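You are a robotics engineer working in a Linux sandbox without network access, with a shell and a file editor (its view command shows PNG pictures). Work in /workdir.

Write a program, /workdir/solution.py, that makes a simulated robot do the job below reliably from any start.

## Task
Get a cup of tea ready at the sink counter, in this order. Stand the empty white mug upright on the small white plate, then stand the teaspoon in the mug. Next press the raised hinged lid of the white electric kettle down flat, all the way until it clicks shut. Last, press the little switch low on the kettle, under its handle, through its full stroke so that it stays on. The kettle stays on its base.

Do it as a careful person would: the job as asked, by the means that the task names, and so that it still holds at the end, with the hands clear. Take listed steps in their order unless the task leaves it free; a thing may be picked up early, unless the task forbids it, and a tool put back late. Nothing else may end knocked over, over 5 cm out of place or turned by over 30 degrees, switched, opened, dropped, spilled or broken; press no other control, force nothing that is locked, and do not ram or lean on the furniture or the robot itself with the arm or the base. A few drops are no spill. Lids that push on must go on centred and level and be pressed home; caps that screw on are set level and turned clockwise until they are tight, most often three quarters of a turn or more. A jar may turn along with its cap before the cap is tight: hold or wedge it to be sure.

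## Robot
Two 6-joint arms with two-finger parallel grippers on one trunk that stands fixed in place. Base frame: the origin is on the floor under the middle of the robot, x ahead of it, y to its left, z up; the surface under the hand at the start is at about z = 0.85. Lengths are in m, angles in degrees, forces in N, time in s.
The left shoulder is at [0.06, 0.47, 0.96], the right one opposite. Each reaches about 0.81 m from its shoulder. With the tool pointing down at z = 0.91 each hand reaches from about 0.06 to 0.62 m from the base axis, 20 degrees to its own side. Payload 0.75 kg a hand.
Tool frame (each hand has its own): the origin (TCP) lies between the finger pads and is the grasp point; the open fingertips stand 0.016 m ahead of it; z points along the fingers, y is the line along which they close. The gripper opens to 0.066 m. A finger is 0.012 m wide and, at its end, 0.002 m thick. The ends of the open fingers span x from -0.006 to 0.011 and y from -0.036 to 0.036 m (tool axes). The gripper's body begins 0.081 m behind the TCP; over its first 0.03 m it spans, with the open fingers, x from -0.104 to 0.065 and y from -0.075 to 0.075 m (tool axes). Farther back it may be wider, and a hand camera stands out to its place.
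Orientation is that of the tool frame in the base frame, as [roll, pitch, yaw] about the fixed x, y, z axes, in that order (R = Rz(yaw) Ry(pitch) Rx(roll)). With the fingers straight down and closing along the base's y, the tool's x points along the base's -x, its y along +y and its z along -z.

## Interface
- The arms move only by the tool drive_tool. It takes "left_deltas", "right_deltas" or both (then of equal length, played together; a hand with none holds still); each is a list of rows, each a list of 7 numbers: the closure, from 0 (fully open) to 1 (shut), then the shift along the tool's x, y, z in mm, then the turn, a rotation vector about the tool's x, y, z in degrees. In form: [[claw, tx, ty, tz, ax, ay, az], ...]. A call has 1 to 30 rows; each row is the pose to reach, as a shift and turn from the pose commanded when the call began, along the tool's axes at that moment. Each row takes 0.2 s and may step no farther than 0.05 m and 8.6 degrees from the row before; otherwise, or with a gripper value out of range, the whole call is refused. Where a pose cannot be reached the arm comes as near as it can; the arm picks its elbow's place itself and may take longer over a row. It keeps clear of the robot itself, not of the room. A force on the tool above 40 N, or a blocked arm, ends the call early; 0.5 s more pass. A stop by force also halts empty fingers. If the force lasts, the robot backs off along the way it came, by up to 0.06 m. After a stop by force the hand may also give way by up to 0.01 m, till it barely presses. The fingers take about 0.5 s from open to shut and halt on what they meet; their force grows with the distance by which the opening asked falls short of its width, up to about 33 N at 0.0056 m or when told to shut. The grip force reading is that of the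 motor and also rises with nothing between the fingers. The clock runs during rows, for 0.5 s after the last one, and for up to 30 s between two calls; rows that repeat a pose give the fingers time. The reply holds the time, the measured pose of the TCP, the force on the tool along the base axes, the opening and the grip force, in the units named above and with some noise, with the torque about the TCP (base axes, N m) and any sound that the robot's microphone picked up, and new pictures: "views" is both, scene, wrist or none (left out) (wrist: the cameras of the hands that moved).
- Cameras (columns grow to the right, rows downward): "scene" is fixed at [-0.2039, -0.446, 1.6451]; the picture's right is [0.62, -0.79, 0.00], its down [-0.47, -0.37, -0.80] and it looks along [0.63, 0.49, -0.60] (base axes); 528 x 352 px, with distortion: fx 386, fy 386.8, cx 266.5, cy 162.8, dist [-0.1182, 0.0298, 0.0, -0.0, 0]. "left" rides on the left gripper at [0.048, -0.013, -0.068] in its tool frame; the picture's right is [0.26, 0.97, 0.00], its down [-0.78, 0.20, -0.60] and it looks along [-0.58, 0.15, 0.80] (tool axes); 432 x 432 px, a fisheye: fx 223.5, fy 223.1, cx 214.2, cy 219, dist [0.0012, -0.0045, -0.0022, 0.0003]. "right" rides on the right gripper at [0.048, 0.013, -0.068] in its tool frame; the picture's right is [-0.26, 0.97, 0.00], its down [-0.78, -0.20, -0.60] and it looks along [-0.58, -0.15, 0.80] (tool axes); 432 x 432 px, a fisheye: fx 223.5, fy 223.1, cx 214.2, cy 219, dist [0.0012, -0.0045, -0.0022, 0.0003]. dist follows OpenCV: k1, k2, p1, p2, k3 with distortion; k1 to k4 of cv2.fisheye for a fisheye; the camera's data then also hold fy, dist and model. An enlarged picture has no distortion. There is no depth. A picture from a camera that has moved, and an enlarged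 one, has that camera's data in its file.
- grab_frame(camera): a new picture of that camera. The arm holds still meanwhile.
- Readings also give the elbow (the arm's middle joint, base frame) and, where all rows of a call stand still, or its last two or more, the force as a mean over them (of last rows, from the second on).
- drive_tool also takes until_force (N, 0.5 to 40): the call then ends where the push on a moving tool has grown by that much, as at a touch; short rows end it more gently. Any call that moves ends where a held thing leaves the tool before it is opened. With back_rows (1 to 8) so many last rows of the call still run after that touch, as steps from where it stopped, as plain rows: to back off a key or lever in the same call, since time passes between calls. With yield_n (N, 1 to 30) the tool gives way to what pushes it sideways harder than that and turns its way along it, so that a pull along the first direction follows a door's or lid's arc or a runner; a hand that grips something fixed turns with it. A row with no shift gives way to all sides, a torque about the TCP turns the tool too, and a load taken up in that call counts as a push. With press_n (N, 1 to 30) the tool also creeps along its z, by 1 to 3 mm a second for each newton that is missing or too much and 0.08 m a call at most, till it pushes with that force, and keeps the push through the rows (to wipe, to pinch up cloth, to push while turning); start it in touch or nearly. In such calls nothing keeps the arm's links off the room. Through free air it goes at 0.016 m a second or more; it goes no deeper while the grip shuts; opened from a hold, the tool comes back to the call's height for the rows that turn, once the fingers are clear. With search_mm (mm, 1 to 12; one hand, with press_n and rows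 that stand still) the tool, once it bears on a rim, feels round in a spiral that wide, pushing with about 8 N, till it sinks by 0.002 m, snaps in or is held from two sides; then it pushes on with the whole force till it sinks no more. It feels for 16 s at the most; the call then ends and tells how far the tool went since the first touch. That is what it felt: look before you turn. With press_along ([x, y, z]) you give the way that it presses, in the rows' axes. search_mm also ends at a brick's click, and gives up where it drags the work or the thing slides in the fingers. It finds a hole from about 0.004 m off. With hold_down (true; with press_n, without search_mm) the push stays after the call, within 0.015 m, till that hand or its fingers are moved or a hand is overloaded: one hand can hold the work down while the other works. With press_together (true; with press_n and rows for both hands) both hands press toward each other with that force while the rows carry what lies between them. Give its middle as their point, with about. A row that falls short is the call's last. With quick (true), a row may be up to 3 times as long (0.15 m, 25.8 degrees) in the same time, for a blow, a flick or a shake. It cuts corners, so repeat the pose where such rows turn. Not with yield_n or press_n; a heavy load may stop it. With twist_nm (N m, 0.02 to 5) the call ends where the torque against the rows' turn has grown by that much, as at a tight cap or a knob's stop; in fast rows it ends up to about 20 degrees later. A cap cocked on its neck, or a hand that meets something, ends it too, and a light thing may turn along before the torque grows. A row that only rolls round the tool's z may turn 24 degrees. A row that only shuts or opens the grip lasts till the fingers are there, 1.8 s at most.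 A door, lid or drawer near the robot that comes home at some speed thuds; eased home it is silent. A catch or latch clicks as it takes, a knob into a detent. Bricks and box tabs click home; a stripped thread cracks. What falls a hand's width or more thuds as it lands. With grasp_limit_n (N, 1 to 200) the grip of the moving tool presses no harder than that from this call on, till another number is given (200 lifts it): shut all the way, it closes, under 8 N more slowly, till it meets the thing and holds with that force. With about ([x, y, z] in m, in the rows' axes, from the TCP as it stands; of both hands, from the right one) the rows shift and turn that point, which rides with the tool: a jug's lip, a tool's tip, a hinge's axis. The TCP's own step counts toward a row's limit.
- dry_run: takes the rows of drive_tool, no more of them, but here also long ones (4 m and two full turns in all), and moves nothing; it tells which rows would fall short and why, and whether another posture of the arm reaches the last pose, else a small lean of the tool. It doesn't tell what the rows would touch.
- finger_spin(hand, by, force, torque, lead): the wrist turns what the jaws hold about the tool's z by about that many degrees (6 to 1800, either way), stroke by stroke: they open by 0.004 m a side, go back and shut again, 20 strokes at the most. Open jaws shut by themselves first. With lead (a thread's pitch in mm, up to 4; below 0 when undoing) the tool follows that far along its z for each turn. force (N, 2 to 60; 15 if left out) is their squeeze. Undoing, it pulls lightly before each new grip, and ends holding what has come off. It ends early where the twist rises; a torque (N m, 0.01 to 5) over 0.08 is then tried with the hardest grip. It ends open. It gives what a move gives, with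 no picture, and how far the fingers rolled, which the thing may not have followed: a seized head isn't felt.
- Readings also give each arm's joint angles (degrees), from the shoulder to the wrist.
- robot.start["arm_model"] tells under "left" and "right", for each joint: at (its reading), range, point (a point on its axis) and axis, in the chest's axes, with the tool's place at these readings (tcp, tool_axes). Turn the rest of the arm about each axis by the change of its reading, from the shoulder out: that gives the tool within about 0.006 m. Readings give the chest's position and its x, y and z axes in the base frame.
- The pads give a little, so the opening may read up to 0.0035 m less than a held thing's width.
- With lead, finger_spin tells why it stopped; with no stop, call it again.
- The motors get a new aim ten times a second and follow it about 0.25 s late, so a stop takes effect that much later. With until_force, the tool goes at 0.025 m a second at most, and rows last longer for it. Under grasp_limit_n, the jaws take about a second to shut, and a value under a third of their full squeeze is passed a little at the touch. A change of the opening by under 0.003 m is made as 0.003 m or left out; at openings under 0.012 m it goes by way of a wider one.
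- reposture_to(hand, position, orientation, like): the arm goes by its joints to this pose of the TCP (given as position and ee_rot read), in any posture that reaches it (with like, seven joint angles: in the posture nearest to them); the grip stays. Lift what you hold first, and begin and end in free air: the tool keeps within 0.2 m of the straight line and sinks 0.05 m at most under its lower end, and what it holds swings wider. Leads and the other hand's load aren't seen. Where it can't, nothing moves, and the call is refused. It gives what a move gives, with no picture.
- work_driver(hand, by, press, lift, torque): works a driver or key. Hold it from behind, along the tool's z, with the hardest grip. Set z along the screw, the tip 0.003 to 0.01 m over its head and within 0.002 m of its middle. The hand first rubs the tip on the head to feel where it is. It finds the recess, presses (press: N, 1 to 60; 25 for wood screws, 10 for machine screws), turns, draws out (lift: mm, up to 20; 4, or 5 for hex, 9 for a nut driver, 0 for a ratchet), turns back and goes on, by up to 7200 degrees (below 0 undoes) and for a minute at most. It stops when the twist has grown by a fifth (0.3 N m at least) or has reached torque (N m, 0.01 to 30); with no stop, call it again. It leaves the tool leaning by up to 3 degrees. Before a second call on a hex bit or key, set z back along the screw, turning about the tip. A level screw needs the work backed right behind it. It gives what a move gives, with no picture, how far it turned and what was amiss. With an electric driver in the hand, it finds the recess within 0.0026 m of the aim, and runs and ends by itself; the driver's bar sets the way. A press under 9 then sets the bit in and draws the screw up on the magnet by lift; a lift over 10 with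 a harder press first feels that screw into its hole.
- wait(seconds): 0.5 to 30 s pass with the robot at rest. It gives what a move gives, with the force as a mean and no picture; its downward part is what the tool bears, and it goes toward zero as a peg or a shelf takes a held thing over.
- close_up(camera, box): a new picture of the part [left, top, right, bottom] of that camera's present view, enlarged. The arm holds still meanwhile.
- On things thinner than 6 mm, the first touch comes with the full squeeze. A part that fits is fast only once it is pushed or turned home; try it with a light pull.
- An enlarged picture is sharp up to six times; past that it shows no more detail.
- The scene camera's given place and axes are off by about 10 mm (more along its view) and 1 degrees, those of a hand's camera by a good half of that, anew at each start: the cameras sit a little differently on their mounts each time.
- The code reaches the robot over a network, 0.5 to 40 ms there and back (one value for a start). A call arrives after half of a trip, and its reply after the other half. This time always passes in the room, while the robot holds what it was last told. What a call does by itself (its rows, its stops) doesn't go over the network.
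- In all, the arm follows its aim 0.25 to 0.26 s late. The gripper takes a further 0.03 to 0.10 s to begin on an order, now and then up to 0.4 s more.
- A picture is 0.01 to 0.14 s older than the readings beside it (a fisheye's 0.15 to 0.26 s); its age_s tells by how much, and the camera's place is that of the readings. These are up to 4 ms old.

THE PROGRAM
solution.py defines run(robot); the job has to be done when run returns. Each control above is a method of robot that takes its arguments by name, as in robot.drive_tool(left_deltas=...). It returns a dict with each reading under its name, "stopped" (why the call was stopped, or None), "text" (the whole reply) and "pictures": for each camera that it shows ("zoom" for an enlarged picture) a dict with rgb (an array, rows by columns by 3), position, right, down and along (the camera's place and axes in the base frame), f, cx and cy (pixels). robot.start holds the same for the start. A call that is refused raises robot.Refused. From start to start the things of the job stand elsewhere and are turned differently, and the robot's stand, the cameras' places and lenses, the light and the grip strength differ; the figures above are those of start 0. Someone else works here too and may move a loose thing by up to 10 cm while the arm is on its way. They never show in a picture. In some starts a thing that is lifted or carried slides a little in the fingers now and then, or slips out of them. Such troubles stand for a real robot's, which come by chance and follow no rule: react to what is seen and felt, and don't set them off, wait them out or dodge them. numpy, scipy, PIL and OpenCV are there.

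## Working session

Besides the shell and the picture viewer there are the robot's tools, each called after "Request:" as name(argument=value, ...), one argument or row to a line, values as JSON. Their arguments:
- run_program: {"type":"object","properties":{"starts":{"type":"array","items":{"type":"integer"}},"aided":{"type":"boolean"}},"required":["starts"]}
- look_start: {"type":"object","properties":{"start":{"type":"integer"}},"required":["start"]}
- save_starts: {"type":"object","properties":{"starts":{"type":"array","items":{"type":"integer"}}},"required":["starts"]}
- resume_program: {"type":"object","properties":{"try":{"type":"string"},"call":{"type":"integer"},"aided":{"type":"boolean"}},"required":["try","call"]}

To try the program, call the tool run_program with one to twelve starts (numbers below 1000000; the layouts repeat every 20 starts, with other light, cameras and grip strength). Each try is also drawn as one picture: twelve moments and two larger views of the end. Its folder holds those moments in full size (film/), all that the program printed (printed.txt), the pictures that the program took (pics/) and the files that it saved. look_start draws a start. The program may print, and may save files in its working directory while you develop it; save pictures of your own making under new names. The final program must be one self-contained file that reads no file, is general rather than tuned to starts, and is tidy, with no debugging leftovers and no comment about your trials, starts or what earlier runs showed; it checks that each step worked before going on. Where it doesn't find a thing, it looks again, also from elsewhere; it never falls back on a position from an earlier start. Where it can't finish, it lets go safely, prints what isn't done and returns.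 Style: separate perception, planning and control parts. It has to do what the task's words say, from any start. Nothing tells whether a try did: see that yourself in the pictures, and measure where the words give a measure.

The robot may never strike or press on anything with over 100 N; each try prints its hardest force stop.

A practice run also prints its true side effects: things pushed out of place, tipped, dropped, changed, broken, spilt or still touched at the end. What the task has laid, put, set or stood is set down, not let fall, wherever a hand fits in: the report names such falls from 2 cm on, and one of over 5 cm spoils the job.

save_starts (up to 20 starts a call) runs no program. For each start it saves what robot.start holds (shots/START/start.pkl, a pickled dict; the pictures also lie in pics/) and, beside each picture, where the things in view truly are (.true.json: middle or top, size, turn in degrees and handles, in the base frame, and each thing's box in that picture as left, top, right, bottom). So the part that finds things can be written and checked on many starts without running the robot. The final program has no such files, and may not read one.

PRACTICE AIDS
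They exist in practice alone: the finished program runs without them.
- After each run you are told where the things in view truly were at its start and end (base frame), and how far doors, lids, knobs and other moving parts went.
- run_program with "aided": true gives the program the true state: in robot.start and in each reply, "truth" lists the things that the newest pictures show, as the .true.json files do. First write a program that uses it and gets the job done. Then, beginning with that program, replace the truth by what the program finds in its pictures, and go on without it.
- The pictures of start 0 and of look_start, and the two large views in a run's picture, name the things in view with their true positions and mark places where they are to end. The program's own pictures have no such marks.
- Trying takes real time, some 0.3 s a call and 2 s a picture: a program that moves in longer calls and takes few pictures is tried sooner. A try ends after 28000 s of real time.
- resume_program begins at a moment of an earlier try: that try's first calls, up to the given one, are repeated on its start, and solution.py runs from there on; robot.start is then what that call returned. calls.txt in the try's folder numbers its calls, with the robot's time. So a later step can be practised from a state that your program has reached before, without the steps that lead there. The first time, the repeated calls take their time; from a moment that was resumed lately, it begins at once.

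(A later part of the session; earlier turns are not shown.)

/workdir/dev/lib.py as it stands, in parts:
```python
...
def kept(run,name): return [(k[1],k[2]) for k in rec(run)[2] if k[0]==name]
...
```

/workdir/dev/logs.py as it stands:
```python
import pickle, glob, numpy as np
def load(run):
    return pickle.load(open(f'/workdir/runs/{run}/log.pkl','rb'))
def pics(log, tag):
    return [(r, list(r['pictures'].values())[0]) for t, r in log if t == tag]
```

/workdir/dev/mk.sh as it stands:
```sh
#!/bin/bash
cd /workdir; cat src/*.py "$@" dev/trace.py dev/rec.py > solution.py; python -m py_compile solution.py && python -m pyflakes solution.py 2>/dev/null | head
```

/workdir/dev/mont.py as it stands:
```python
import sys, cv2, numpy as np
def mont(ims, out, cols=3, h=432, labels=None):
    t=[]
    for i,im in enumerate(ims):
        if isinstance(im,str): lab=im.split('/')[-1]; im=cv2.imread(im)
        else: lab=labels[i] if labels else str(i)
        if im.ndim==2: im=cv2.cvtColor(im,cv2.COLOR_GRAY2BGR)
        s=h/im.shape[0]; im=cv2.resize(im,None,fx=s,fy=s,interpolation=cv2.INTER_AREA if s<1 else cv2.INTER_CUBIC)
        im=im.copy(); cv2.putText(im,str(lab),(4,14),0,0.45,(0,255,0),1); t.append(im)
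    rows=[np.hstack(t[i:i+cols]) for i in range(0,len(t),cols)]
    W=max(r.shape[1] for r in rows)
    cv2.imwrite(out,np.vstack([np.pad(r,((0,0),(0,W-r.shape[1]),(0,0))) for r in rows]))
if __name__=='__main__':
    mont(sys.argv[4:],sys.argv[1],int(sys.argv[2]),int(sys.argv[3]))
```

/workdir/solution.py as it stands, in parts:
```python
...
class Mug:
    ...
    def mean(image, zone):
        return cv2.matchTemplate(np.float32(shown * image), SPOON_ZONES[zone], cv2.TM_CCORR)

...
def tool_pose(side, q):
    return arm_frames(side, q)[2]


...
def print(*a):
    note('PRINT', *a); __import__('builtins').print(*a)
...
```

```bash
cd /workdir && cat src/a_head.py src/g_spoon.py src/o_plans.py
```

```text
"""Tea at the sink counter: mug on plate, teaspoon in mug, kettle lid shut, kettle on.

The fixed camera maps the counter and finds the things on it. The arms read their own pose
only roughly, so each hand is located by matching the speckle in its camera's picture to
that map. Lengths are in m and angles in degrees. The parts are: geometry, perception,
planning, control and the job itself.
"""
from contextlib import suppress
from dataclasses import dataclass, replace
from itertools import chain, product

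import cv2
import numpy as np
from scipy import ndimage
from scipy.optimize import least_squares
from scipy.spatial.transform import Rotation

# ======================================================================================
# Geometry
# ======================================================================================

UP = np.array([0.0, 0.0, 1.0])
COUNTER_Z, COUNTER_FRONT = 0.85, 0.22


def unit(v):
    v = np.asarray(v, float)
    return v / np.linalg.norm(v, axis=-1, keepdims=True)


def turn(rotvec):
    """Rotation matrix of a rotation vector."""
    return Rotation.from_rotvec(np.asarray(rotvec, float), degrees=True).as_matrix()


def turn_of(matrix):
    """Rotation vector of a rotation matrix."""
    return Rotation.from_matrix(matrix).as_rotvec(degrees=True)


def level(heading):
    """Level unit vector(s) with this heading."""
    a = np.radians(heading)
    return np.stack([np.cos(a), np.sin(a), np.zeros_like(a)], axis=-1)


def heading_of(v):
    return float(np.degrees(np.arctan2(v[1], v[0])))


def angle_between(a, b):
    return float(np.degrees(np.arccos(np.clip(unit(a) @ unit(b), -1, 1))))


def wrap(angle):
    return (angle + 180.0) % 360.0 - 180.0


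def level_distance(a, b):
    return np.linalg.norm((np.asarray(a) - b)[..., :2], axis=-1)


@dataclass(frozen=True)
class Pose:
    """A place p and axes R (as columns)."""
    p: np.ndarray
    R: np.ndarray

    def __matmul__(self, other):
        return Pose(self.apply(other.p), self.R @ other.R)

    def apply(self, points):
        return np.asarray(points, float) @ self.R.T + self.p

    def inverse(self):
        return Pose(-self.R.T @ self.p, self.R.T)

    def shifted(self, shift):
        return Pose(self.p + shift, self.R)

    def nudged(self, step):
        """Shifted by step[:3] and turned on the spot by step[3:], in the outer axes."""
        return Pose(self.p + step[:3], turn(step[3:]) @ self.R)

    def slid(self, x, y, swing):
        return self.nudged(np.array([x, y, 0, 0, 0, swing]))

    def step_to(self, other):
        return np.r_[other.p - self.p, turn_of(other.R @ self.R.T)]

    def towards(self, other, share):
        return self.nudged(share * self.step_to(other))


def is_near(a, b, distance, angle):
    step = a.step_to(b)
    return np.linalg.norm(step[:3]) < distance and np.linalg.norm(step[3:]) < angle


# ======================================================================================
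# Perception: the spoon. Its frame lies under its middle, with x towards the bowl.
# ======================================================================================

SPOON_LENGTH = 0.125
SPOON_HANDLE = ([-0.0625, 0.026], [0.0064, 0.0026])
SPOON_HEIGHTS = ([-0.0625, 0.026, 0.035], [0.002, 0.004, 0.0055])
SPOON_UNDERSIDE = ([-0.0625, 0.026, 0.0445, 0.0625], [0.0, 0.0025, 0.0, 0.005])
SPOON_OVAL = (0.0445, 0.018, 0.0122)
SPOON_SPINE = np.linspace([-0.06, 0.0, 0.003], [0.06, 0.0, 0.005], 40)
SPOON_STRIP = Grid((-0.075, -0.025), (0.076, 0.026), 0.00125)


def slope_products(image):
    """The products xx, yy and xy of an image's slopes, as means over its colours."""
    dx, dy = np.gradient(np.atleast_3d(image), axis=(0, 1))
    return [np.einsum("ijk,ijk->ij", a, b) / a.shape[2] for a, b in ((dx, dx), (dy, dy), (dx, dy))]


def swirl(image, average):
    """How steeply an image is shaded in the direction in which it is least so."""
    xx, yy, xy = (average(part) for part in slope_products(image))
    return np.sqrt(np.maximum((xx + yy) / 2 - np.hypot((xx - yy) / 2, xy), 0))


def steel_shading(colours):
    """The brightness without dark specks, and the tint: both vary widely on curved steel."""
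    disc = cv2.getStructuringElement(cv2.MORPH_ELLIPSE, (5, 5))
    return (5 * cv2.morphologyEx(colours.mean(axis=2), cv2.MORPH_CLOSE, disc),
            15 * (colours[..., 0] - colours[..., 2]))


def find_gleams(views, grid, count):
    """The places that shine most like a spoon's bowl, the likeliest first."""
    colours, shown = rectify(views, grid.points(COUNTER_Z + 0.005))
    shown = cv2.erode(shown.astype(np.uint8), np.ones((9, 9)))
    gleam = np.prod([swirl(blur(image, 1.5), lambda part: blur(shown * part, 5.0))
                     for image in steel_shading(blur(np.log(colours + 15), 0.6))], axis=0)
    peaks = np.argwhere((gleam == cv2.dilate(gleam, np.ones((17, 17)))) & (gleam > 0.015))
    return grid.place(peaks[np.argsort(-gleam[tuple(peaks.T)])[:count]])


def spoon_zones():
    """Weights over SPOON_STRIP for the parts of a spoon and of its surroundings."""
    x, y, _ = np.moveaxis(SPOON_STRIP.points(), -1, 0)
    middle, long, short = SPOON_OVAL
    beside, past = np.abs(y) - np.interp(x, *SPOON_HANDLE), -SPOON_LENGTH / 2 - x
    along = (past < -0.0015) & (x < 0.024)
    oval = np.hypot((x - middle) / long, y / short)
    body = (beside < 0) & (past < 0) & (x < middle) | (oval < 1)
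    away = SPOON_STRIP.cell * ndimage.distance_transform_edt(~body)
    margin = along & (np.abs(beside - 0.007) < 0.0045)
    flanks = along * np.exp(-(beside / 0.001)**2)
    zones = {"handle": along & (beside < -0.001), "bowl": oval < 0.8,
             "left": margin & (y > 0), "right": margin & (y < 0),
             "left_edge": flanks * (y > 0), "right_edge": flanks * (y < 0),
             "end": (beside < -0.001) * np.exp(-(past / 0.0015)**2),
             "brim": np.exp(-((oval - 1) / 0.08)**2), "around": np.abs(away - 0.008) < 0.004}
    zones = {name: zone / zone.sum() for name, zone in zones.items()}
    twice = 2 * np.arctan2(y / short**2, (x - middle) / long**2)
    zones.update(brim_cos=zones["brim"] * np.cos(twice), brim_sin=zones["brim"] * np.sin(twice))
    return {name: np.float32(zone) for name, zone in zones.items()}


SPOON_ZONES = spoon_zones()


def clutter(colours, shown):
    """From 0 on the bare counter up to 1.6, where long edges and other tints show."""
    xx, yy, xy = (blur(part, 2.5) for part in slope_products(colours))
    red, green, blue = np.moveaxis(blur(colours, 2.5), 2, 0)
    tints = np.stack([red - blue, green - (red + blue) / 2], axis=-1)
    usual = np.median(tints[::3, ::3][shown[::3, ::3] > 0], axis=0) if shown[::3, ::3].any() else 0
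    return (np.hypot(xx - yy, 2 * xy) / (xx + yy + 0.02**2)
            + np.minimum(4 * np.linalg.norm(tints - usual, axis=-1), 0.6))


def match_spoon(views, guess, reach):
    """(score, pose) of the best match of a spoon, slid by up to reach from the guess.

    A handle scores by its straight edges and its smoothness, a bowl by its oval edge and
    its shine; clutter close around them counts against it."""
    points = Grid(np.subtract(SPOON_STRIP.low, reach), np.add(SPOON_STRIP.high, reach),
                  SPOON_STRIP.cell).points()
    points[..., 2] = np.interp(points[..., 0], *SPOON_HEIGHTS)
    colours, shown = rectify(views, guess.apply(points))
    shown = cv2.erode(shown.astype(np.uint8), np.ones((5, 5)))
    colours = blur(np.log(colours + 15), 0.6)

    def mean(image, zone):
        return cv2.matchTemplate(np.float32(shown * image), SPOON_ZONES[zone], cv2.TM_CCORR)

    xx, yy, xy = slope_products(colours)
    lengthwise, slanting = (part / (xx + yy + 0.025**2) for part in (yy - xx, 2 * xy))
    inside, left, right = (mean(np.minimum(np.sqrt(xx), 0.06), zone) + 0.003
                           for zone in ("handle", "left", "right"))
    score = np.minimum(mean(lengthwise, "left_edge"), mean(lengthwise, "right_edge"))
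    score += 0.6 * np.maximum(1 - inside / np.minimum(left, right), 0)
    score += 1.5 * (mean(slanting, "brim_sin") - mean(lengthwise, "brim_cos"))
    for image in steel_shading(colours):
        score += 0.8 * np.minimum(swirl(blur(image, 1.0), lambda part: mean(part, "bowl")), 0.4)
    score += mean(1 - clutter(colours, shown), "around") - 0.4 * mean(lengthwise, "end")
    best = np.unravel_index(score.argmax(), score.shape)
    slide = np.r_[SPOON_STRIP.cell * np.array(best) - reach, 0]
    return float(score[best]), guess.shifted(guess.R @ slide)


def best_match(views, guesses, reach):
    views = [view for view in views if view.shows(view.project(guesses[0].p), -100)] or views
    return max((match_spoon(views, guess, reach) for guess in guesses), key=lambda match: match[0])


def resting_spoon(bowl, heading, plate):
    """The pose in which a spoon with its bowl over this place rests on counter and plate."""
    middle = bowl - SPOON_OVAL[0] * level(heading)
    x = np.linspace(-0.5, 0.5, 51) * SPOON_LENGTH
    ground = np.interp(level_distance(middle + x[:, None] * level(heading), plate), *PLATE_PROFILE)
    slopes = np.arange(-40, 41) / 100
    heights = (ground - np.interp(x, *SPOON_UNDERSIDE) - slopes[:, None] * x).max(axis=1)
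    low = heights.argmin()
    return Pose(np.r_[middle[:2], COUNTER_Z + max(heights[low], 0.0)],
                euler("ZY", [heading, -np.degrees(np.arctan(slopes[low]))]))


def bowl_of(spoon):
    return spoon.apply([SPOON_OVAL[0], 0, 0.005])


def lying_spoons(view, bowl, headings, plate):
    """The poses with these headings in which a spoon may rest, its bowl showing at this place."""
    spoons = []
    for heading, height in product(headings, (0.005, 0.013, 0.021, 0.029, 0.037)):
        place = view.along_sight(bowl, COUNTER_Z + height)
        spoon = resting_spoon(place, heading, plate)
        if abs(bowl_of(spoon)[2] - place[2]) < 0.005:
            spoons.append(spoon)
    return spoons or [resting_spoon(bowl, headings[0], plate)]


def lies_flat(spoon):
    """Whether the spoon lies clear of the plate and of the counter's front edge."""
    return spoon.p[2] < COUNTER_Z + 0.001 and spoon.apply(SPOON_SPINE)[:, 0].min() > COUNTER_FRONT


def refind_spoon(views, guess):
    """The pose of a spoon that lies close to the guess, or None."""
    score, spoon = best_match(views, [guess.slid(0, 0, swing) for swing in range(-6, 7)], 0.0075)
    return spoon if score > 1.7 else None


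def lies_on_change(spoon, before, after):
    """Whether the fixed camera's earlier and later views differ where this spoon would lie."""
    (old, shown), (new, _) = (rectify(views, spoon.apply(SPOON_SPINE)) for views in (before, after))
    return (shown & (np.linalg.norm(np.log((new + 15) / (old + 15)), axis=1) > 0.3)).mean() > 0.25


def find_spoon(views, grid, plate, is_likely):
    """The pose of the spoon that lies with its bowl on the grid, or None.

    A weaker match will do in a pose that is_likely."""
    matches = []
    for place in find_gleams(views, grid, 14):
        _, rough = best_match(views, lying_spoons(views[0], place, range(0, 360, 4), plate), 0.015)
        guesses = lying_spoons(views[0], bowl_of(rough),
                               heading_of(rough.R[:, 0]) + np.arange(-3, 4), plate)
        score, spoon = best_match(views, guesses, 0.0025)
        matches.append((score + 0.4 * is_likely(spoon), spoon))
        if score > 2.4:
            break
    score, spoon = max(matches, key=lambda match: match[0], default=(0.0, None))
    return spoon if score > 2.15 else None


def find_jug_flank(view):
    """The y up to which the blue jug reaches in a view from its left, or None."""
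    red, _, blue = np.moveaxis(blur(view.rgb, 1.5), 2, 0)
    pixels = np.argwhere(blue > 1.35 * red + 12)[:, ::-1]
    x, y, _ = view.on_level(pixels).T
    y = y[(x > 0.25) & (x < 0.65) & (y > -0.9) & (y < -0.4)]
    return float(np.percentile(y, 99.5)) if len(y) > 300 else None


# ======================================================================================
# Planning: the moves
# ======================================================================================

PINCH_OPENING, PINCH_DEPTH = 0.034, 0.020
CARRY_HEIGHT = 0.034
SPOON_GRIP = 0.103


def bearing(side, place):
    """The heading from a shoulder to a place."""
    return heading_of(place - SHOULDER[side])


def pinch(tilt, flank, roll):
    """The tool's pose on the mug's wall, from the middle of its rim, heading along x."""
    ahead = 0.5 * PINCH_DEPTH * np.tan(np.radians(tilt)) + 0.002
    return tip_pose(np.array([ahead, flank * (MUG_RADIUS - 0.003), -PINCH_DEPTH]),
                    tilted(0, tilt, roll))


def holding(grip, mug, heading, above=0.0):
    """The tool's pose that holds the mug, or is this far up its axis from there."""
    return mug.frame(MUG_RIM.height + above, heading) @ grip


def carried_over(place):
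    """The place of the mug's foot while it is carried over a place."""
    return np.r_[place[:2], COUNTER_Z + CARRY_HEIGHT]


def at_carry_height(pose, held):
    """The tool's pose, raised or lowered so that the mug's lowest point is at carry height.

    held is the pose of the mug's rim in the tool."""
    lowest = (pose @ held).apply(Outline.circle(MUG_RADIUS, -MUG_RIM.height).points)[:, 2].min()
    return pose.shifted((COUNTER_Z + CARRY_HEIGHT - lowest) * UP)


def upright_over(axes, held, foot):
    """The tool's pose, near these axes, that holds the mug upright with its foot at foot."""
    off = np.cross(axes @ held.R[:, 2], UP)
    axes = turn(np.degrees(off)) @ axes
    return Pose(foot - axes @ held.apply(-MUG_RIM.height * UP), axes)


def pinch_is_free(grip, heading, mug):
    """Whether the outer finger stays clear of the mug's handle."""
    if mug.handle is None:
        return True
    finger = heading_of(grip.apply([0, 0, -0.01])) + heading
    return abs(wrap(mug.handle - finger)) > 55


def plan_carry(side, grip, start, end, blocks):
    """The merit and the poses of a way to carry the mug from one (place, heading) to another."""
    (a, first), (b, last) = start, end
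    best = (-np.inf, None)
    for detour in (0.0, 0.04, 0.08, 0.13):
        share = np.linspace(0, 1, 13)[:, None]
        feet = [carried_over(place)
                for place in a + share * (b - a) + np.sin(np.pi * share) * [-detour, 0, 0]]
        poses = [holding(grip, Mug(foot), first + s * wrap(last - first))
                 for foot, s in zip(feet, share[:, 0])]
        gaps = [min(block.distance(foot + [0.008 * UP, MUG_HEIGHT * UP]).min() for block in blocks
                    if block.top > COUNTER_Z + 0.05) - 0.078 for foot in feet]
        room = 1 + (min(gaps) - min(gaps[0], gaps[-1], 0.025)) / 0.02
        value = min(path_merit(side, poses, blocks), room) - 2 * detour
        best = max(best, (value, poses), key=lambda option: option[0])
    return best


@dataclass(frozen=True)
class MugMove:
    side: str
    grip: Pose
    pick_heading: float
    place_heading: float
    target: np.ndarray
    merit: float


def hold_options(side, grip, mug, blocks):
    """(merit, heading) of the ways to hold the mug where it stands, the best first."""
    options = []
    for swing in range(-70, 71, 10):
        heading = bearing(side, mug.foot) + swing
        pose = holding(grip, mug, heading)
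        value = min(merit(side, pose.shifted(lift * UP), blocks) for lift in (0.0, 0.07))
        options.append((value - abs(swing) / 400, heading))
    return sorted((option for option in options if option[0] > 0), reverse=True)


def plan_mug_move(side, mug, target, blocks):
    """The best way for this arm to move the mug so that it stands at target, or None."""
    candidates = []
    for tilt, flank, roll in product((10, 18, 24, 30, 36), (1, -1), (180, 0)):
        grip = pinch(tilt, flank, roll)
        places = hold_options(side, grip, Mug(target), blocks)
        picks = hold_options(side, grip, mug, blocks) if places else []
        picks = [option for option in picks if pinch_is_free(grip, option[1], mug)]
        cost = abs(tilt - 15) / 45 + 0.3 * (roll == 0)
        candidates += [(min(a, b) - cost, cost, grip, first, last)
                       for (a, first), (b, last) in product(picks[:4], places[:4])]
    best = None
    for value, cost, grip, first, last in sorted(candidates, key=lambda c: -c[0])[:40]:
        if best is not None and best.merit >= value - 0.1:
            break
        carry, _ = plan_carry(side, grip, (mug.foot, first), (target, last), blocks)
        if carry > 0 and (best is None or min(value, carry - cost) > best.merit):
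            best = MugMove(side, grip, first, last, target, min(value, carry - cost))
    return best


def free_spots(blocks, radius):
    """Places on the counter where a thing this wide has room."""
    places = Grid((0.36, -0.325), (0.56, 0.20), 0.025).points().reshape(-1, 3)
    gap = np.min([block.distance(places + 0.005 * UP) for block in blocks if block is not COUNTER],
                 axis=0)
    return places[gap > radius]


def plan_mug_onto_plate(mug, plate, blocks):
    """The move onto the plate or, if that is awkward, to a spot that both arms reach well."""
    moves = [plan_mug_move(side, mug, plate + PLATE_FLOOR * UP, blocks) for side in SHOULDER]
    best = max(filter(None, moves), key=lambda move: move.merit, default=None)
    if best is not None and best.merit > 0.5:
        return best
    side = min(SHOULDER, key=lambda name: level_distance(SHOULDER[name], mug.foot))
    spots = free_spots(blocks, 0.075)
    farther = np.max([level_distance(spots, shoulder) for shoulder in SHOULDER.values()], axis=0)
    for spot in spots[np.argsort(farther)[:6]]:
        if level_distance(spot, mug.foot) < 0.05:
            break
        move = plan_mug_move(side, mug, spot, blocks)
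        if move is not None and (best is None or move.merit > best.merit + 0.15):
            return move
    return best


def spoon_in_hand(pick):
    """The spoon's pose in the tool once it is pinched at this pose, in line with the fingers."""
    heading = heading_of(np.cross(pick.R[:, 1], UP))
    middle = pick.apply(FINGERTIP) + (SPOON_GRIP - SPOON_LENGTH / 2) * level(heading)
    return pick.inverse() @ Pose(middle, turn(heading * UP))


def spoon_path(axes, held, mug):
    """Poses that lower the held spoon from over the mug until its bowl meets the floor."""
    end = axes @ held.apply([SPOON_LENGTH / 2, 0, 0.004])
    lean = -axes @ held.R[:, 0] * [1, 1, 0]
    places = [mug.rim + 0.022 * UP + 0.005 * lean, mug.rim - 0.015 * UP - 0.010 * lean,
              mug.foot + MUG_FLOOR * UP - 0.045 * lean]
    return [Pose(place - end, axes) for place in places]


def spoon_lookout(axes, mug):
    """A pose from which the hand with the spoon sees the mug, on its way to these axes."""
    heading = heading_of(axes[:, 2])
    return Pose(mug.rim + 0.05 * UP - 0.07 * level(heading), tilted(heading, 30, 180))


def plan_spoon_axes(side, held, mug, blocks, roll):
    """(merit, axes) of the best way to stand the held spoon in the mug, or None.

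    roll is the angle of the arm's last joint at the outset."""
    upright = angle_between(held.R[:, 0], UP)
    options = []
    for swing, lean in product(range(-70, 71, 10), (22, 28)):
        axes = tilted(bearing(side, mug.foot) + swing, max(upright - lean, 0), 180)
        path = spoon_path(axes, held, mug)
        value = min(path_merit(side, path, blocks), merit(side, spoon_lookout(axes, mug), blocks))
        if value > 0:
            winding = abs(joints_for(side, path[0])[5] - roll)
            options.append((min(value, 0.8) - abs(abs(swing) - 40) / 300 - winding / 1500
                            - (lean - 22) / 60, axes))
    return max(options, key=lambda option: option[0], default=None)


def plan_look_from(place, blocks):
    """The arm and the pose that have a hand's camera look down from this place, or None."""
    options = []
    for side, swing, tilt in product(SHOULDER, range(-40, 41, 20), (0, 15, 30)):
        axes = tilted(bearing(side, place) + swing, tilt, 180)
        pose = Pose(place - axes @ HAND_CAMERA, axes)
        value = merit(side, pose, blocks)
        if value > 0:
            options.append((value - abs(swing) / 400 - abs(tilt - 15) / 100, side, pose))
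    return max(options, key=lambda option: option[0])[1:] if options else None


@dataclass(frozen=True)
class SpoonMove:
    """A pinch of the spoon, and the tool's pose that lays it aside if it is not to go on."""
    side: str
    pick: Pose
    aside: Pose = None


def spoon_picks(spoon, grips, swings, pitches, blocks):
    """(side, pose) of the ways to pinch the spoon this far from its tip, the best first.

    The shutting fingers swing the spoon into line if they stand askew to it."""
    picks = []
    for side, grip, swing, pitch in product(SHOULDER, grips, swings, pitches):
        tip = spoon.apply([SPOON_LENGTH / 2 - grip, 0, 0])
        pose = tip_pose(tip, tilted(heading_of(spoon.R[:, 0]) + swing, pitch))
        value = min(merit(side, pose.shifted(lift * UP), blocks) for lift in (0.0, 0.07))
        if value > 0:
            skew = abs(wrap(2 * swing)) / 2
            picks.append((min(value, 0.8) - skew / 70 - abs(pitch) / 40, side, pose))
    return [pick[1:] for pick in sorted(picks, key=lambda pick: -pick[0])]


def plan_spoon_into_mug(spoon, mug, blocks, blocks_at_mug):
    """The best pinch near the handle's end from which the spoon can go on into the mug, or None."""
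    picks = spoon_picks(spoon, [SPOON_GRIP], range(-40, 41, 8), (0, 8, 16, 24, -8, -16), blocks)
    for side, pick in picks[:30]:
        if plan_spoon_axes(side, spoon_in_hand(pick), mug, blocks_at_mug, 0.0):
            return SpoonMove(side, pick)
    return None


def plan_spoon_aside(spoon, blocks):
    """The best pinch anywhere on the handle that lays the spoon on a free spot, or None."""
    spots = free_spots(blocks, 0.085)
    spots = spots[np.argsort(level_distance(spots, spoon.p))[:12]]
    picks = spoon_picks(spoon, (0.07, 0.085, 0.055, 0.10, 0.115), (0, -15, 15, 180, 165, 195),
                        (0, 15, -15, 30, -30), blocks)
    for (side, pick), spot in product(picks[:12], spots):
        aside = Pose(spot, turn(heading_of(spoon.R[:, 0]) * UP)) @ spoon.inverse() @ pick
        if path_merit(side, [pick.shifted(0.04 * UP), aside], blocks) > 0:
            return SpoonMove(side, pick, aside)
    return None


@dataclass(frozen=True)
class Push:
    """A push with the shut fingers from one flank of the kettle."""
    side: str
    flank: int
    heading: float
    tilt: float


def lid_push_pose(push, kettle, angle, above=0.0):
    tip = lid_frame(kettle, angle).apply([-0.077, push.flank * 0.027, 0.007 + above])
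    return tip_pose(tip, tilted(push.heading, push.tilt + angle / 8))


def switch_push_pose(push, kettle, above, back=0.0):
    """The pose with the fingers' lower corner this far above the switch, drawn back by back."""
    tip = kettle.apply([0.112, push.flank * 0.004, 0.0465 + above])
    return tip_pose(tip + back * (0.6 * UP - level(push.heading)), tilted(push.heading, push.tilt))


def plan_push(kettle, poses_of, tilts, blocks):
    """The best push whose poses, given by poses_of, an arm can take, or None."""
    options = []
    for side, flank, slant, tilt in product(SHOULDER, (1, -1), (25, 35, 45, 55, 65, 75), tilts):
        push = Push(side, flank, heading_of(-kettle.R[:, 0]) + flank * slant, tilt)
        value = path_merit(side, poses_of(push), blocks)
        if value > 0:
            options.append((value - abs(slant - 48) / 100 - abs(tilt - tilts[0]) / 60, push))
    return max(options, key=lambda option: option[0])[1] if options else None


def plan_lid_push(kettle, blocks):
    def poses_of(push):
        return [lid_push_pose(push, kettle, LID_OPEN, 0.04)] + [
            lid_push_pose(push, kettle, angle) for angle in (80, 60, 40, 20, -5)]
    return plan_push(kettle, poses_of, (48, 56, 40), blocks)


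def plan_switch_push(kettle, blocks):
    def poses_of(push):
        return [switch_push_pose(push, kettle, *where)
                for where in ((0.006, 0.08), (0.006, 0.0), (-0.012, 0.0))]
    return plan_push(kettle, poses_of, (52, 60), blocks)
```

```bash
cd /workdir && cat dev/t31.py; python dev/t31.py 023_start7 118 130 right; python dev/t31.py 023_start7 160 169 right; cat dev/slips.py; grep -c "left the tool" runs/*/notes.txt | grep -v ":0"
```

```text
exec(open('/workdir/dev/lib.py').read())
run=sys.argv[1]; s,log,keeps=rec(run); h=sys.argv[4] if len(sys.argv)>4 else 'right'
for i in range(int(sys.argv[2]),int(sys.argv[3])+1):
    n,kw,r=log[i-1]
    if n!='drive_tool': print(i,n); continue
    P=read_pose(r,h); print(i,'t%.1f'%r['time'],np.round(kw.get(h+'_deltas',[[0]])[-1],1),len(kw.get(h+'_deltas',[])),'tip',(1000*P.apply(FINGERTIP)).round(1),'F',r[h+'_wrist_force'],'T',r[h+'_wrist_torque'],'w',r[h+'_gripper_width'],r[h+'_grip_force'],str(r['stopped'])[:300])
118 t166.6 [ 0.5 -3.6 -3.3  7.4  0.5 -0.6 -0. ] 2 tip [ 489.1 -289.7  850.1] F [6.1, 3.5, 5.5] T [-0.03, 0.32, -0.08] w 0.0341 0.0 None
119 t167.5 [ 0.5  3.9 -1.2  1.2  0.3  0.2 -0. ] 2 tip [ 489.2 -289.7  850. ] F [-15.6, -8.5, 5.6] T [0.22, -0.18, 0.06] w 0.0338 0.1 None
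120 t168.5 [ 0.5  2.  -0.3  2.   0.2 -0.1 -0. ] 2 tip [ 489.4 -289.8  849.8] F [-20.6, -11.1, 7.2] T [0.3, -0.23, -0.04] w 0.0343 0.1 None
121 t169.3 [ 0.5 -0.   0.1 -3.8  0.   0.   0. ] 1 tip [ 489.8 -289.   849.8] F [-18.7, -11.1, 3.6] T [0.08, -0.31, -0.03] w 0.0341 0.0 None
122 t171.2 [1. 0. 0. 0. 0. 0. 0.] 6 tip [ 490.3 -287.4  850. ] F [-11.1, -5.6, 4.6] T [-0.21, 0.08, -0.01] w 0.0118 32.5 None
123 t173.3 [  1.   -1.8   2.6 -59.2  -1.8   1.2  -0. ] 8 tip [ 487.9 -287.7  888.2] F [-1.6, -0.8, -8.9] T [0.16, -0.13, -0.06] w 0.0118 33.0 None
124 t174.3 [ 1.  -2.4  2.  -0.1 -0.5  0.5  0.6] 2 tip [ 492.4 -287.5  893.6] F [20.2, 9.6, -0.7] T [-0.04, 0.36, -0.02] w 0.0118 32.9 None
125 t175.2 [ 1.  -3.9 -6.  20.6  2.3 -2.3  0.1] 2 tip [ 488.3 -289.2  890.2] F [0.1, 0.9, 3.6] T [0.05, -0.33, 0.03] w 0.0118 32.9 None
126 t177.2 [  1.   0.   0.   0.   0.  -0. -31.] 7 tip [ 483.9 -288.8  888.7] F [6.1, 3.6, 5.0] T [-0.12, 0.07, 0.05] w 0.0118 33.2 None
127 t179.7 [   1.   212.  -119.5 -101.4   -1.    32.    -8.2] 11 tip [ 403.3 -130.6  940.6] F [5.8, 3.6, 2.9] T [-0.12, 0.36, 0.04] w 0.0 25.7 stopped in row 7 (right hand): the held thing left the tool; the commanded pose is now the measured one
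128 t182.2 [  1.   -0.5   3.2 -80.8  -1.3   0.2   0.3] 10 tip [ 403.5 -158.6 1003.8] F [-1.9, 0.0, -9.7] T [0.24, -0.2, -0.03] w 0.0 25.6 None
129 t185.6 [   1.  -187.9  -75.3 -186.5   11.2  -15.7  -67.1] 14 tip [ 355.3 -411.2 1120. ] F [13.4, 2.9, 8.4] T [0.17, -0.3, -0.04] w 0.0 25.8 None
130 t187.1 [  1.   30.1 -65.7 -30.    4.8   1.2 -17.3] 5 tip [ 305.4 -474.  1146.7] F [9.8, 1.8, 7.5] T [0.11, -0.36, 0.03] w 0.0 25.6 None
160 t230.3 [ 0.5 -1.  -3.3  6.3  0.4 -0.1 -0. ] 2 tip [ 414.1 -140.4  849.5] F [0.3, 0.0, 6.0] T [0.06, -0.12, 0.01] w 0.0336 0.4 None
161 t231.3 [ 0.5 -1.1  0.9  5.8  0.   0.4  0.1] 2 tip [ 414.7 -140.1  849.3] F [3.8, 3.4, 16.9] T [-0.26, 0.11, -0.01] w 0.0326 0.1 None
162 t232.2 [ 0.5  2.1  0.6  1.9 -0.6 -0.1 -0.5] 2 tip [ 415.8 -139.8  849.2] F [3.5, 1.3, 17.9] T [-0.21, 0.74, -0.06] w 0.0346 3.0 None
163 t232.9 [ 0.5 -0.1  0.1 -3.6  0.   0.   0. ] 1 tip [ 415.7 -139.8  849.2] F [0.6, -2.7, 12.4] T [0.25, 0.2, -0.03] w 0.0343 2.8 None
164 t234.9 [1. 0. 0. 0. 0. 0. 0.] 6 tip [ 414.5 -137.9  849.3] F [2.2, 2.5, 12.9] T [-0.28, 0.47, 0.02] w 0.0118 33.2 None
165 t237.0 [  1.   -4.1   8.1 -64.8  -2.    0.9   1.9] 8 tip [ 416.4 -142.3  888.2] F [-1.6, -2.1, -9.4] T [0.17, -0.32, 0.07] w 0.0118 33.0 None
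166 t238.4 [  1.    0.    0.    0.   -0.    0.  -11.8] 4 tip [ 416.  -143.   889.5] F [4.8, 4.4, -4.8] T [-0.06, 0.24, -0.11] w 0.0118 32.4 None
167 t240.8 [   1.    60.4  -42.9 -101.3   -3.2   29.2   11.5] 7 tip [ 344.1 -104.6  996.9] F [-6.3, -5.2, -4.7] T [0.28, -0.16, -0.13] w 0.0 22.8 stopped in row 7 (right hand): the held thing left the tool; the commanded pose is now the measured one
168 t243.4 [  1.   -0.1   1.3 -79.7  -1.2  -0.1   0.1] 10 tip [ 354.4 -137.2 1055.4] F [-1.7, 0.0, -9.6] T [0.25, -0.18, -0.12] w 0.0 23.5 None
169 t246.7 [   1.  -186.3 -105.1 -182.9   14.3  -23.7  -60.5] 14 tip [ 337.6 -419.1 1130.5] F [13.0, 1.5, 9.5] T [0.14, -0.29, -0.02] w 0.0 23.1 None
exec(open('/workdir/dev/lib.py').read())
for run in sys.argv[1:]:
    s,log,k=rec(run); g=None
    for i,(n,kw,r) in enumerate(log,1):
        if 'grasp_limit_n' in kw: side='left' if 'left_deltas' in kw else 'right'; g=(i,r['time'],np.array(r[side+'_position']))
        if r.get('stopped') and 'left the tool' in r['stopped']:
            print(run,i,side,'after %.1f s'%(r['time']-g[1]),'moved',np.round(1000*(r[side+'_position']-g[2])),r['stopped'][:18],r.get('heard'),[ (t['name'],t['centre'],t['yaw'],t.get('tilt')) for t in r.get('truth') or [] if t['name'] in('teaspoon','white mug')])
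runs/010_start10/notes.txt:4
runs/010_start15/notes.txt:2
runs/011_start15/notes.txt:2
runs/017_start928/notes.txt:1
runs/018_start928/notes.txt:1
runs/022_start7/notes.txt:1
runs/022_start902/notes.txt:1
runs/023_start7/notes.txt:2
```

```bash
cd /workdir && for r in runs/*/; do n=$(grep -c "left the tool" $r/notes.txt 2>/dev/null); p=$(grep -c "^\[[0-9]*\] pick" $r/notes.txt 2>/dev/null); echo -n "$(basename $r):$n/$p  "; done; echo; grep -B6 "left the tool" runs/01*/notes.txt runs/022*/notes.txt | grep -E "press|left the tool|held P" | cut -c1-170
```

```text
002_start0:/  003_start0:/  003_start11:/  003_start13:/  003_start6:/  004_start13:/  005_start0:0/0  006_start0:0/0  006_start5:0/0  007_start0:0/0  007_start5:0/0  008_start0:0/0  008_start2:0/0  008_start5:0/0  009_start0:0/0  009_start5:0/0  010_start1:0/0  010_start10:4/0  010_start15:2/0  010_start19:0/0  010_start3:0/0  010_start4:0/0  010_start7:0/0  010_start8:0/0  011_start1:0/1  011_start10:0/0  011_start15:2/1  011_start19:0/5  012_start10:0/1  012_start11:0/1  012_start12:0/1  012_start19:0/1  012_start2:0/1  012_start9:0/5  013_start20:0/1  013_start26:0/1  013_start33:0/1  013_start34:0/1  013_start36:0/1  013_start37:0/1  013_start38:0/1  013_start9:0/1  017_start34:0/1  017_start908:0/1  017_start916:0/1  017_start928:1/1  017_start938:0/1  017_start950:0/0  018_start902:0/12  018_start916:0/8  018_start928:1/11  019_start14:0/1  019_start17:0/1  019_start902:0/1  019_start916:0/1  019_start928:0/1  019_start950:0/1  020_start0:0/0  020_start3:0/0  021_start0:0/0  021_start906:0/0  022_start7:1/3  022_start902:1/4  022_start916:0/3  023_start7:2/12  023_start902:0/1  023_start916:0/36  
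runs/010_start10/notes.txt-[58] held P[509.4, 196.1, 960.2]h-0z[0.01, 0.01, 1.0] moved [6.0, 2.7, 1.1, -0.7, 0.4, 0.0] 0.96 1
runs/010_start10/notes.txt:[59] !! None stopped in row 7 (left hand): the held thing left the tool; the commanded pose is now the measured one
runs/010_start10/notes.txt:[59] > recover the left arm was stopped (stopped in row 7 (left hand): the held thing left the tool; the 
runs/010_start10/notes.txt-[251] press 5.3 2.0/5 -0.1/11 -0.2/16
runs/010_start10/notes.txt:[257] !! None stopped in row 3 (right hand): the held thing left the tool; the commanded pose is now the measured one
runs/010_start10/notes.txt:[257] > recover the right arm was stopped (stopped in row 3 (right hand): the held thing left the tool; th
runs/010_start15/notes.txt-[173] press 4.7 2.7/5 1.3/7 1.1/12
runs/010_start15/notes.txt:[175] !! None stopped in row 6 (right hand): the held thing left the tool; the commanded pose is now the measured one
runs/010_start15/notes.txt:[175] > recover the right arm was stopped (stopped in row 6 (right hand): the held thing left the tool; th
runs/011_start15/notes.txt-[49] held P[351.1, 128.9, 962.5]h-1z[-0.02, -0.0, 1.0] moved [-0.9, 0.1, 0.9, -0.5, -1.2, -0.0] 0.92 1
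runs/011_start15/notes.txt:[50] !! None stopped in row 6 (left hand): the held thing left the tool; the commanded pose is now the measured one
runs/011_start15/notes.txt:[50] > recover the left arm was stopped (stopped in row 6 (left hand): the held thing left the tool; the 
runs/017_start928/notes.txt-[137] press 4.7 2.7/2 1.3/1 0.1/4 0.0/16
runs/017_start928/notes.txt:[141] !! None stopped in row 6 (right hand): the held thing left the tool; the commanded pose is now the measured one
runs/018_start928/notes.txt-[168] press 4.2 0.8/5 0.6/13 0.6/18
runs/018_start928/notes.txt:[170] !! None stopped in row 7 (right hand): the held thing left the tool; the commanded pose is now the measured one
runs/022_start7/notes.txt-[130] press 4.4 1.2/7 0.6/11 0.5/14
runs/022_start7/notes.txt:[134] !! None stopped in row 7 (right hand): the held thing left the tool; the commanded pose is now the measured one
runs/022_start902/notes.txt-[294] press 6.2 4.0/6 1.4/8 0.2/15 0.3/17
runs/022_start902/notes.txt:[296] !! None stopped in row 7 (right hand): the held thing left the tool; the commanded pose is now the measured one
```

```bash
cd /workdir && cat > dev/t80.py <<'E'
exec(open('/workdir/dev/lib.py').read())
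for run in sys.argv[1:]:
    D=kept(run,'drive'); E=[];T=[]
    for c,(side,q0,tg,q,n) in D:
        a,b=tool_pose(side,tg),tool_pose(side,q)
        E.append(np.r_[q-tg,n,1000*(b.p-a.p)])
    E=np.array(E)
    print(run,len(E),'joint err rms',np.sqrt((E[:,:6]**2).mean(0)).round(2),'pos med',np.median(np.linalg.norm(E[:,7:],axis=1)).round(1),'p90',np.percentile(np.linalg.norm(E[:,7:],axis=1),90).round(1),'max',np.linalg.norm(E[:,7:],axis=1).max().round(1),'zmean',E[:,9].mean().round(1))
E
python dev/t80.py 023_start7 023_start902 023_start916; bash dev/mk.sh; wc -l solution.py
```

```text
023_start7 230 joint err rms [0.24 0.26 0.39 0.19 0.34 0.32] pos med 2.2 p90 4.2 max 6.0 zmean -0.2
023_start902 98 joint err rms [0.2  0.24 0.43 0.22 0.34 0.3 ] pos med 2.2 p90 4.1 max 7.8 zmean -0.4
023_start916 393 joint err rms [0.27 0.28 0.37 0.23 0.31 0.39] pos med 2.3 p90 4.0 max 6.9 zmean -0.2
2443 solution.py
```

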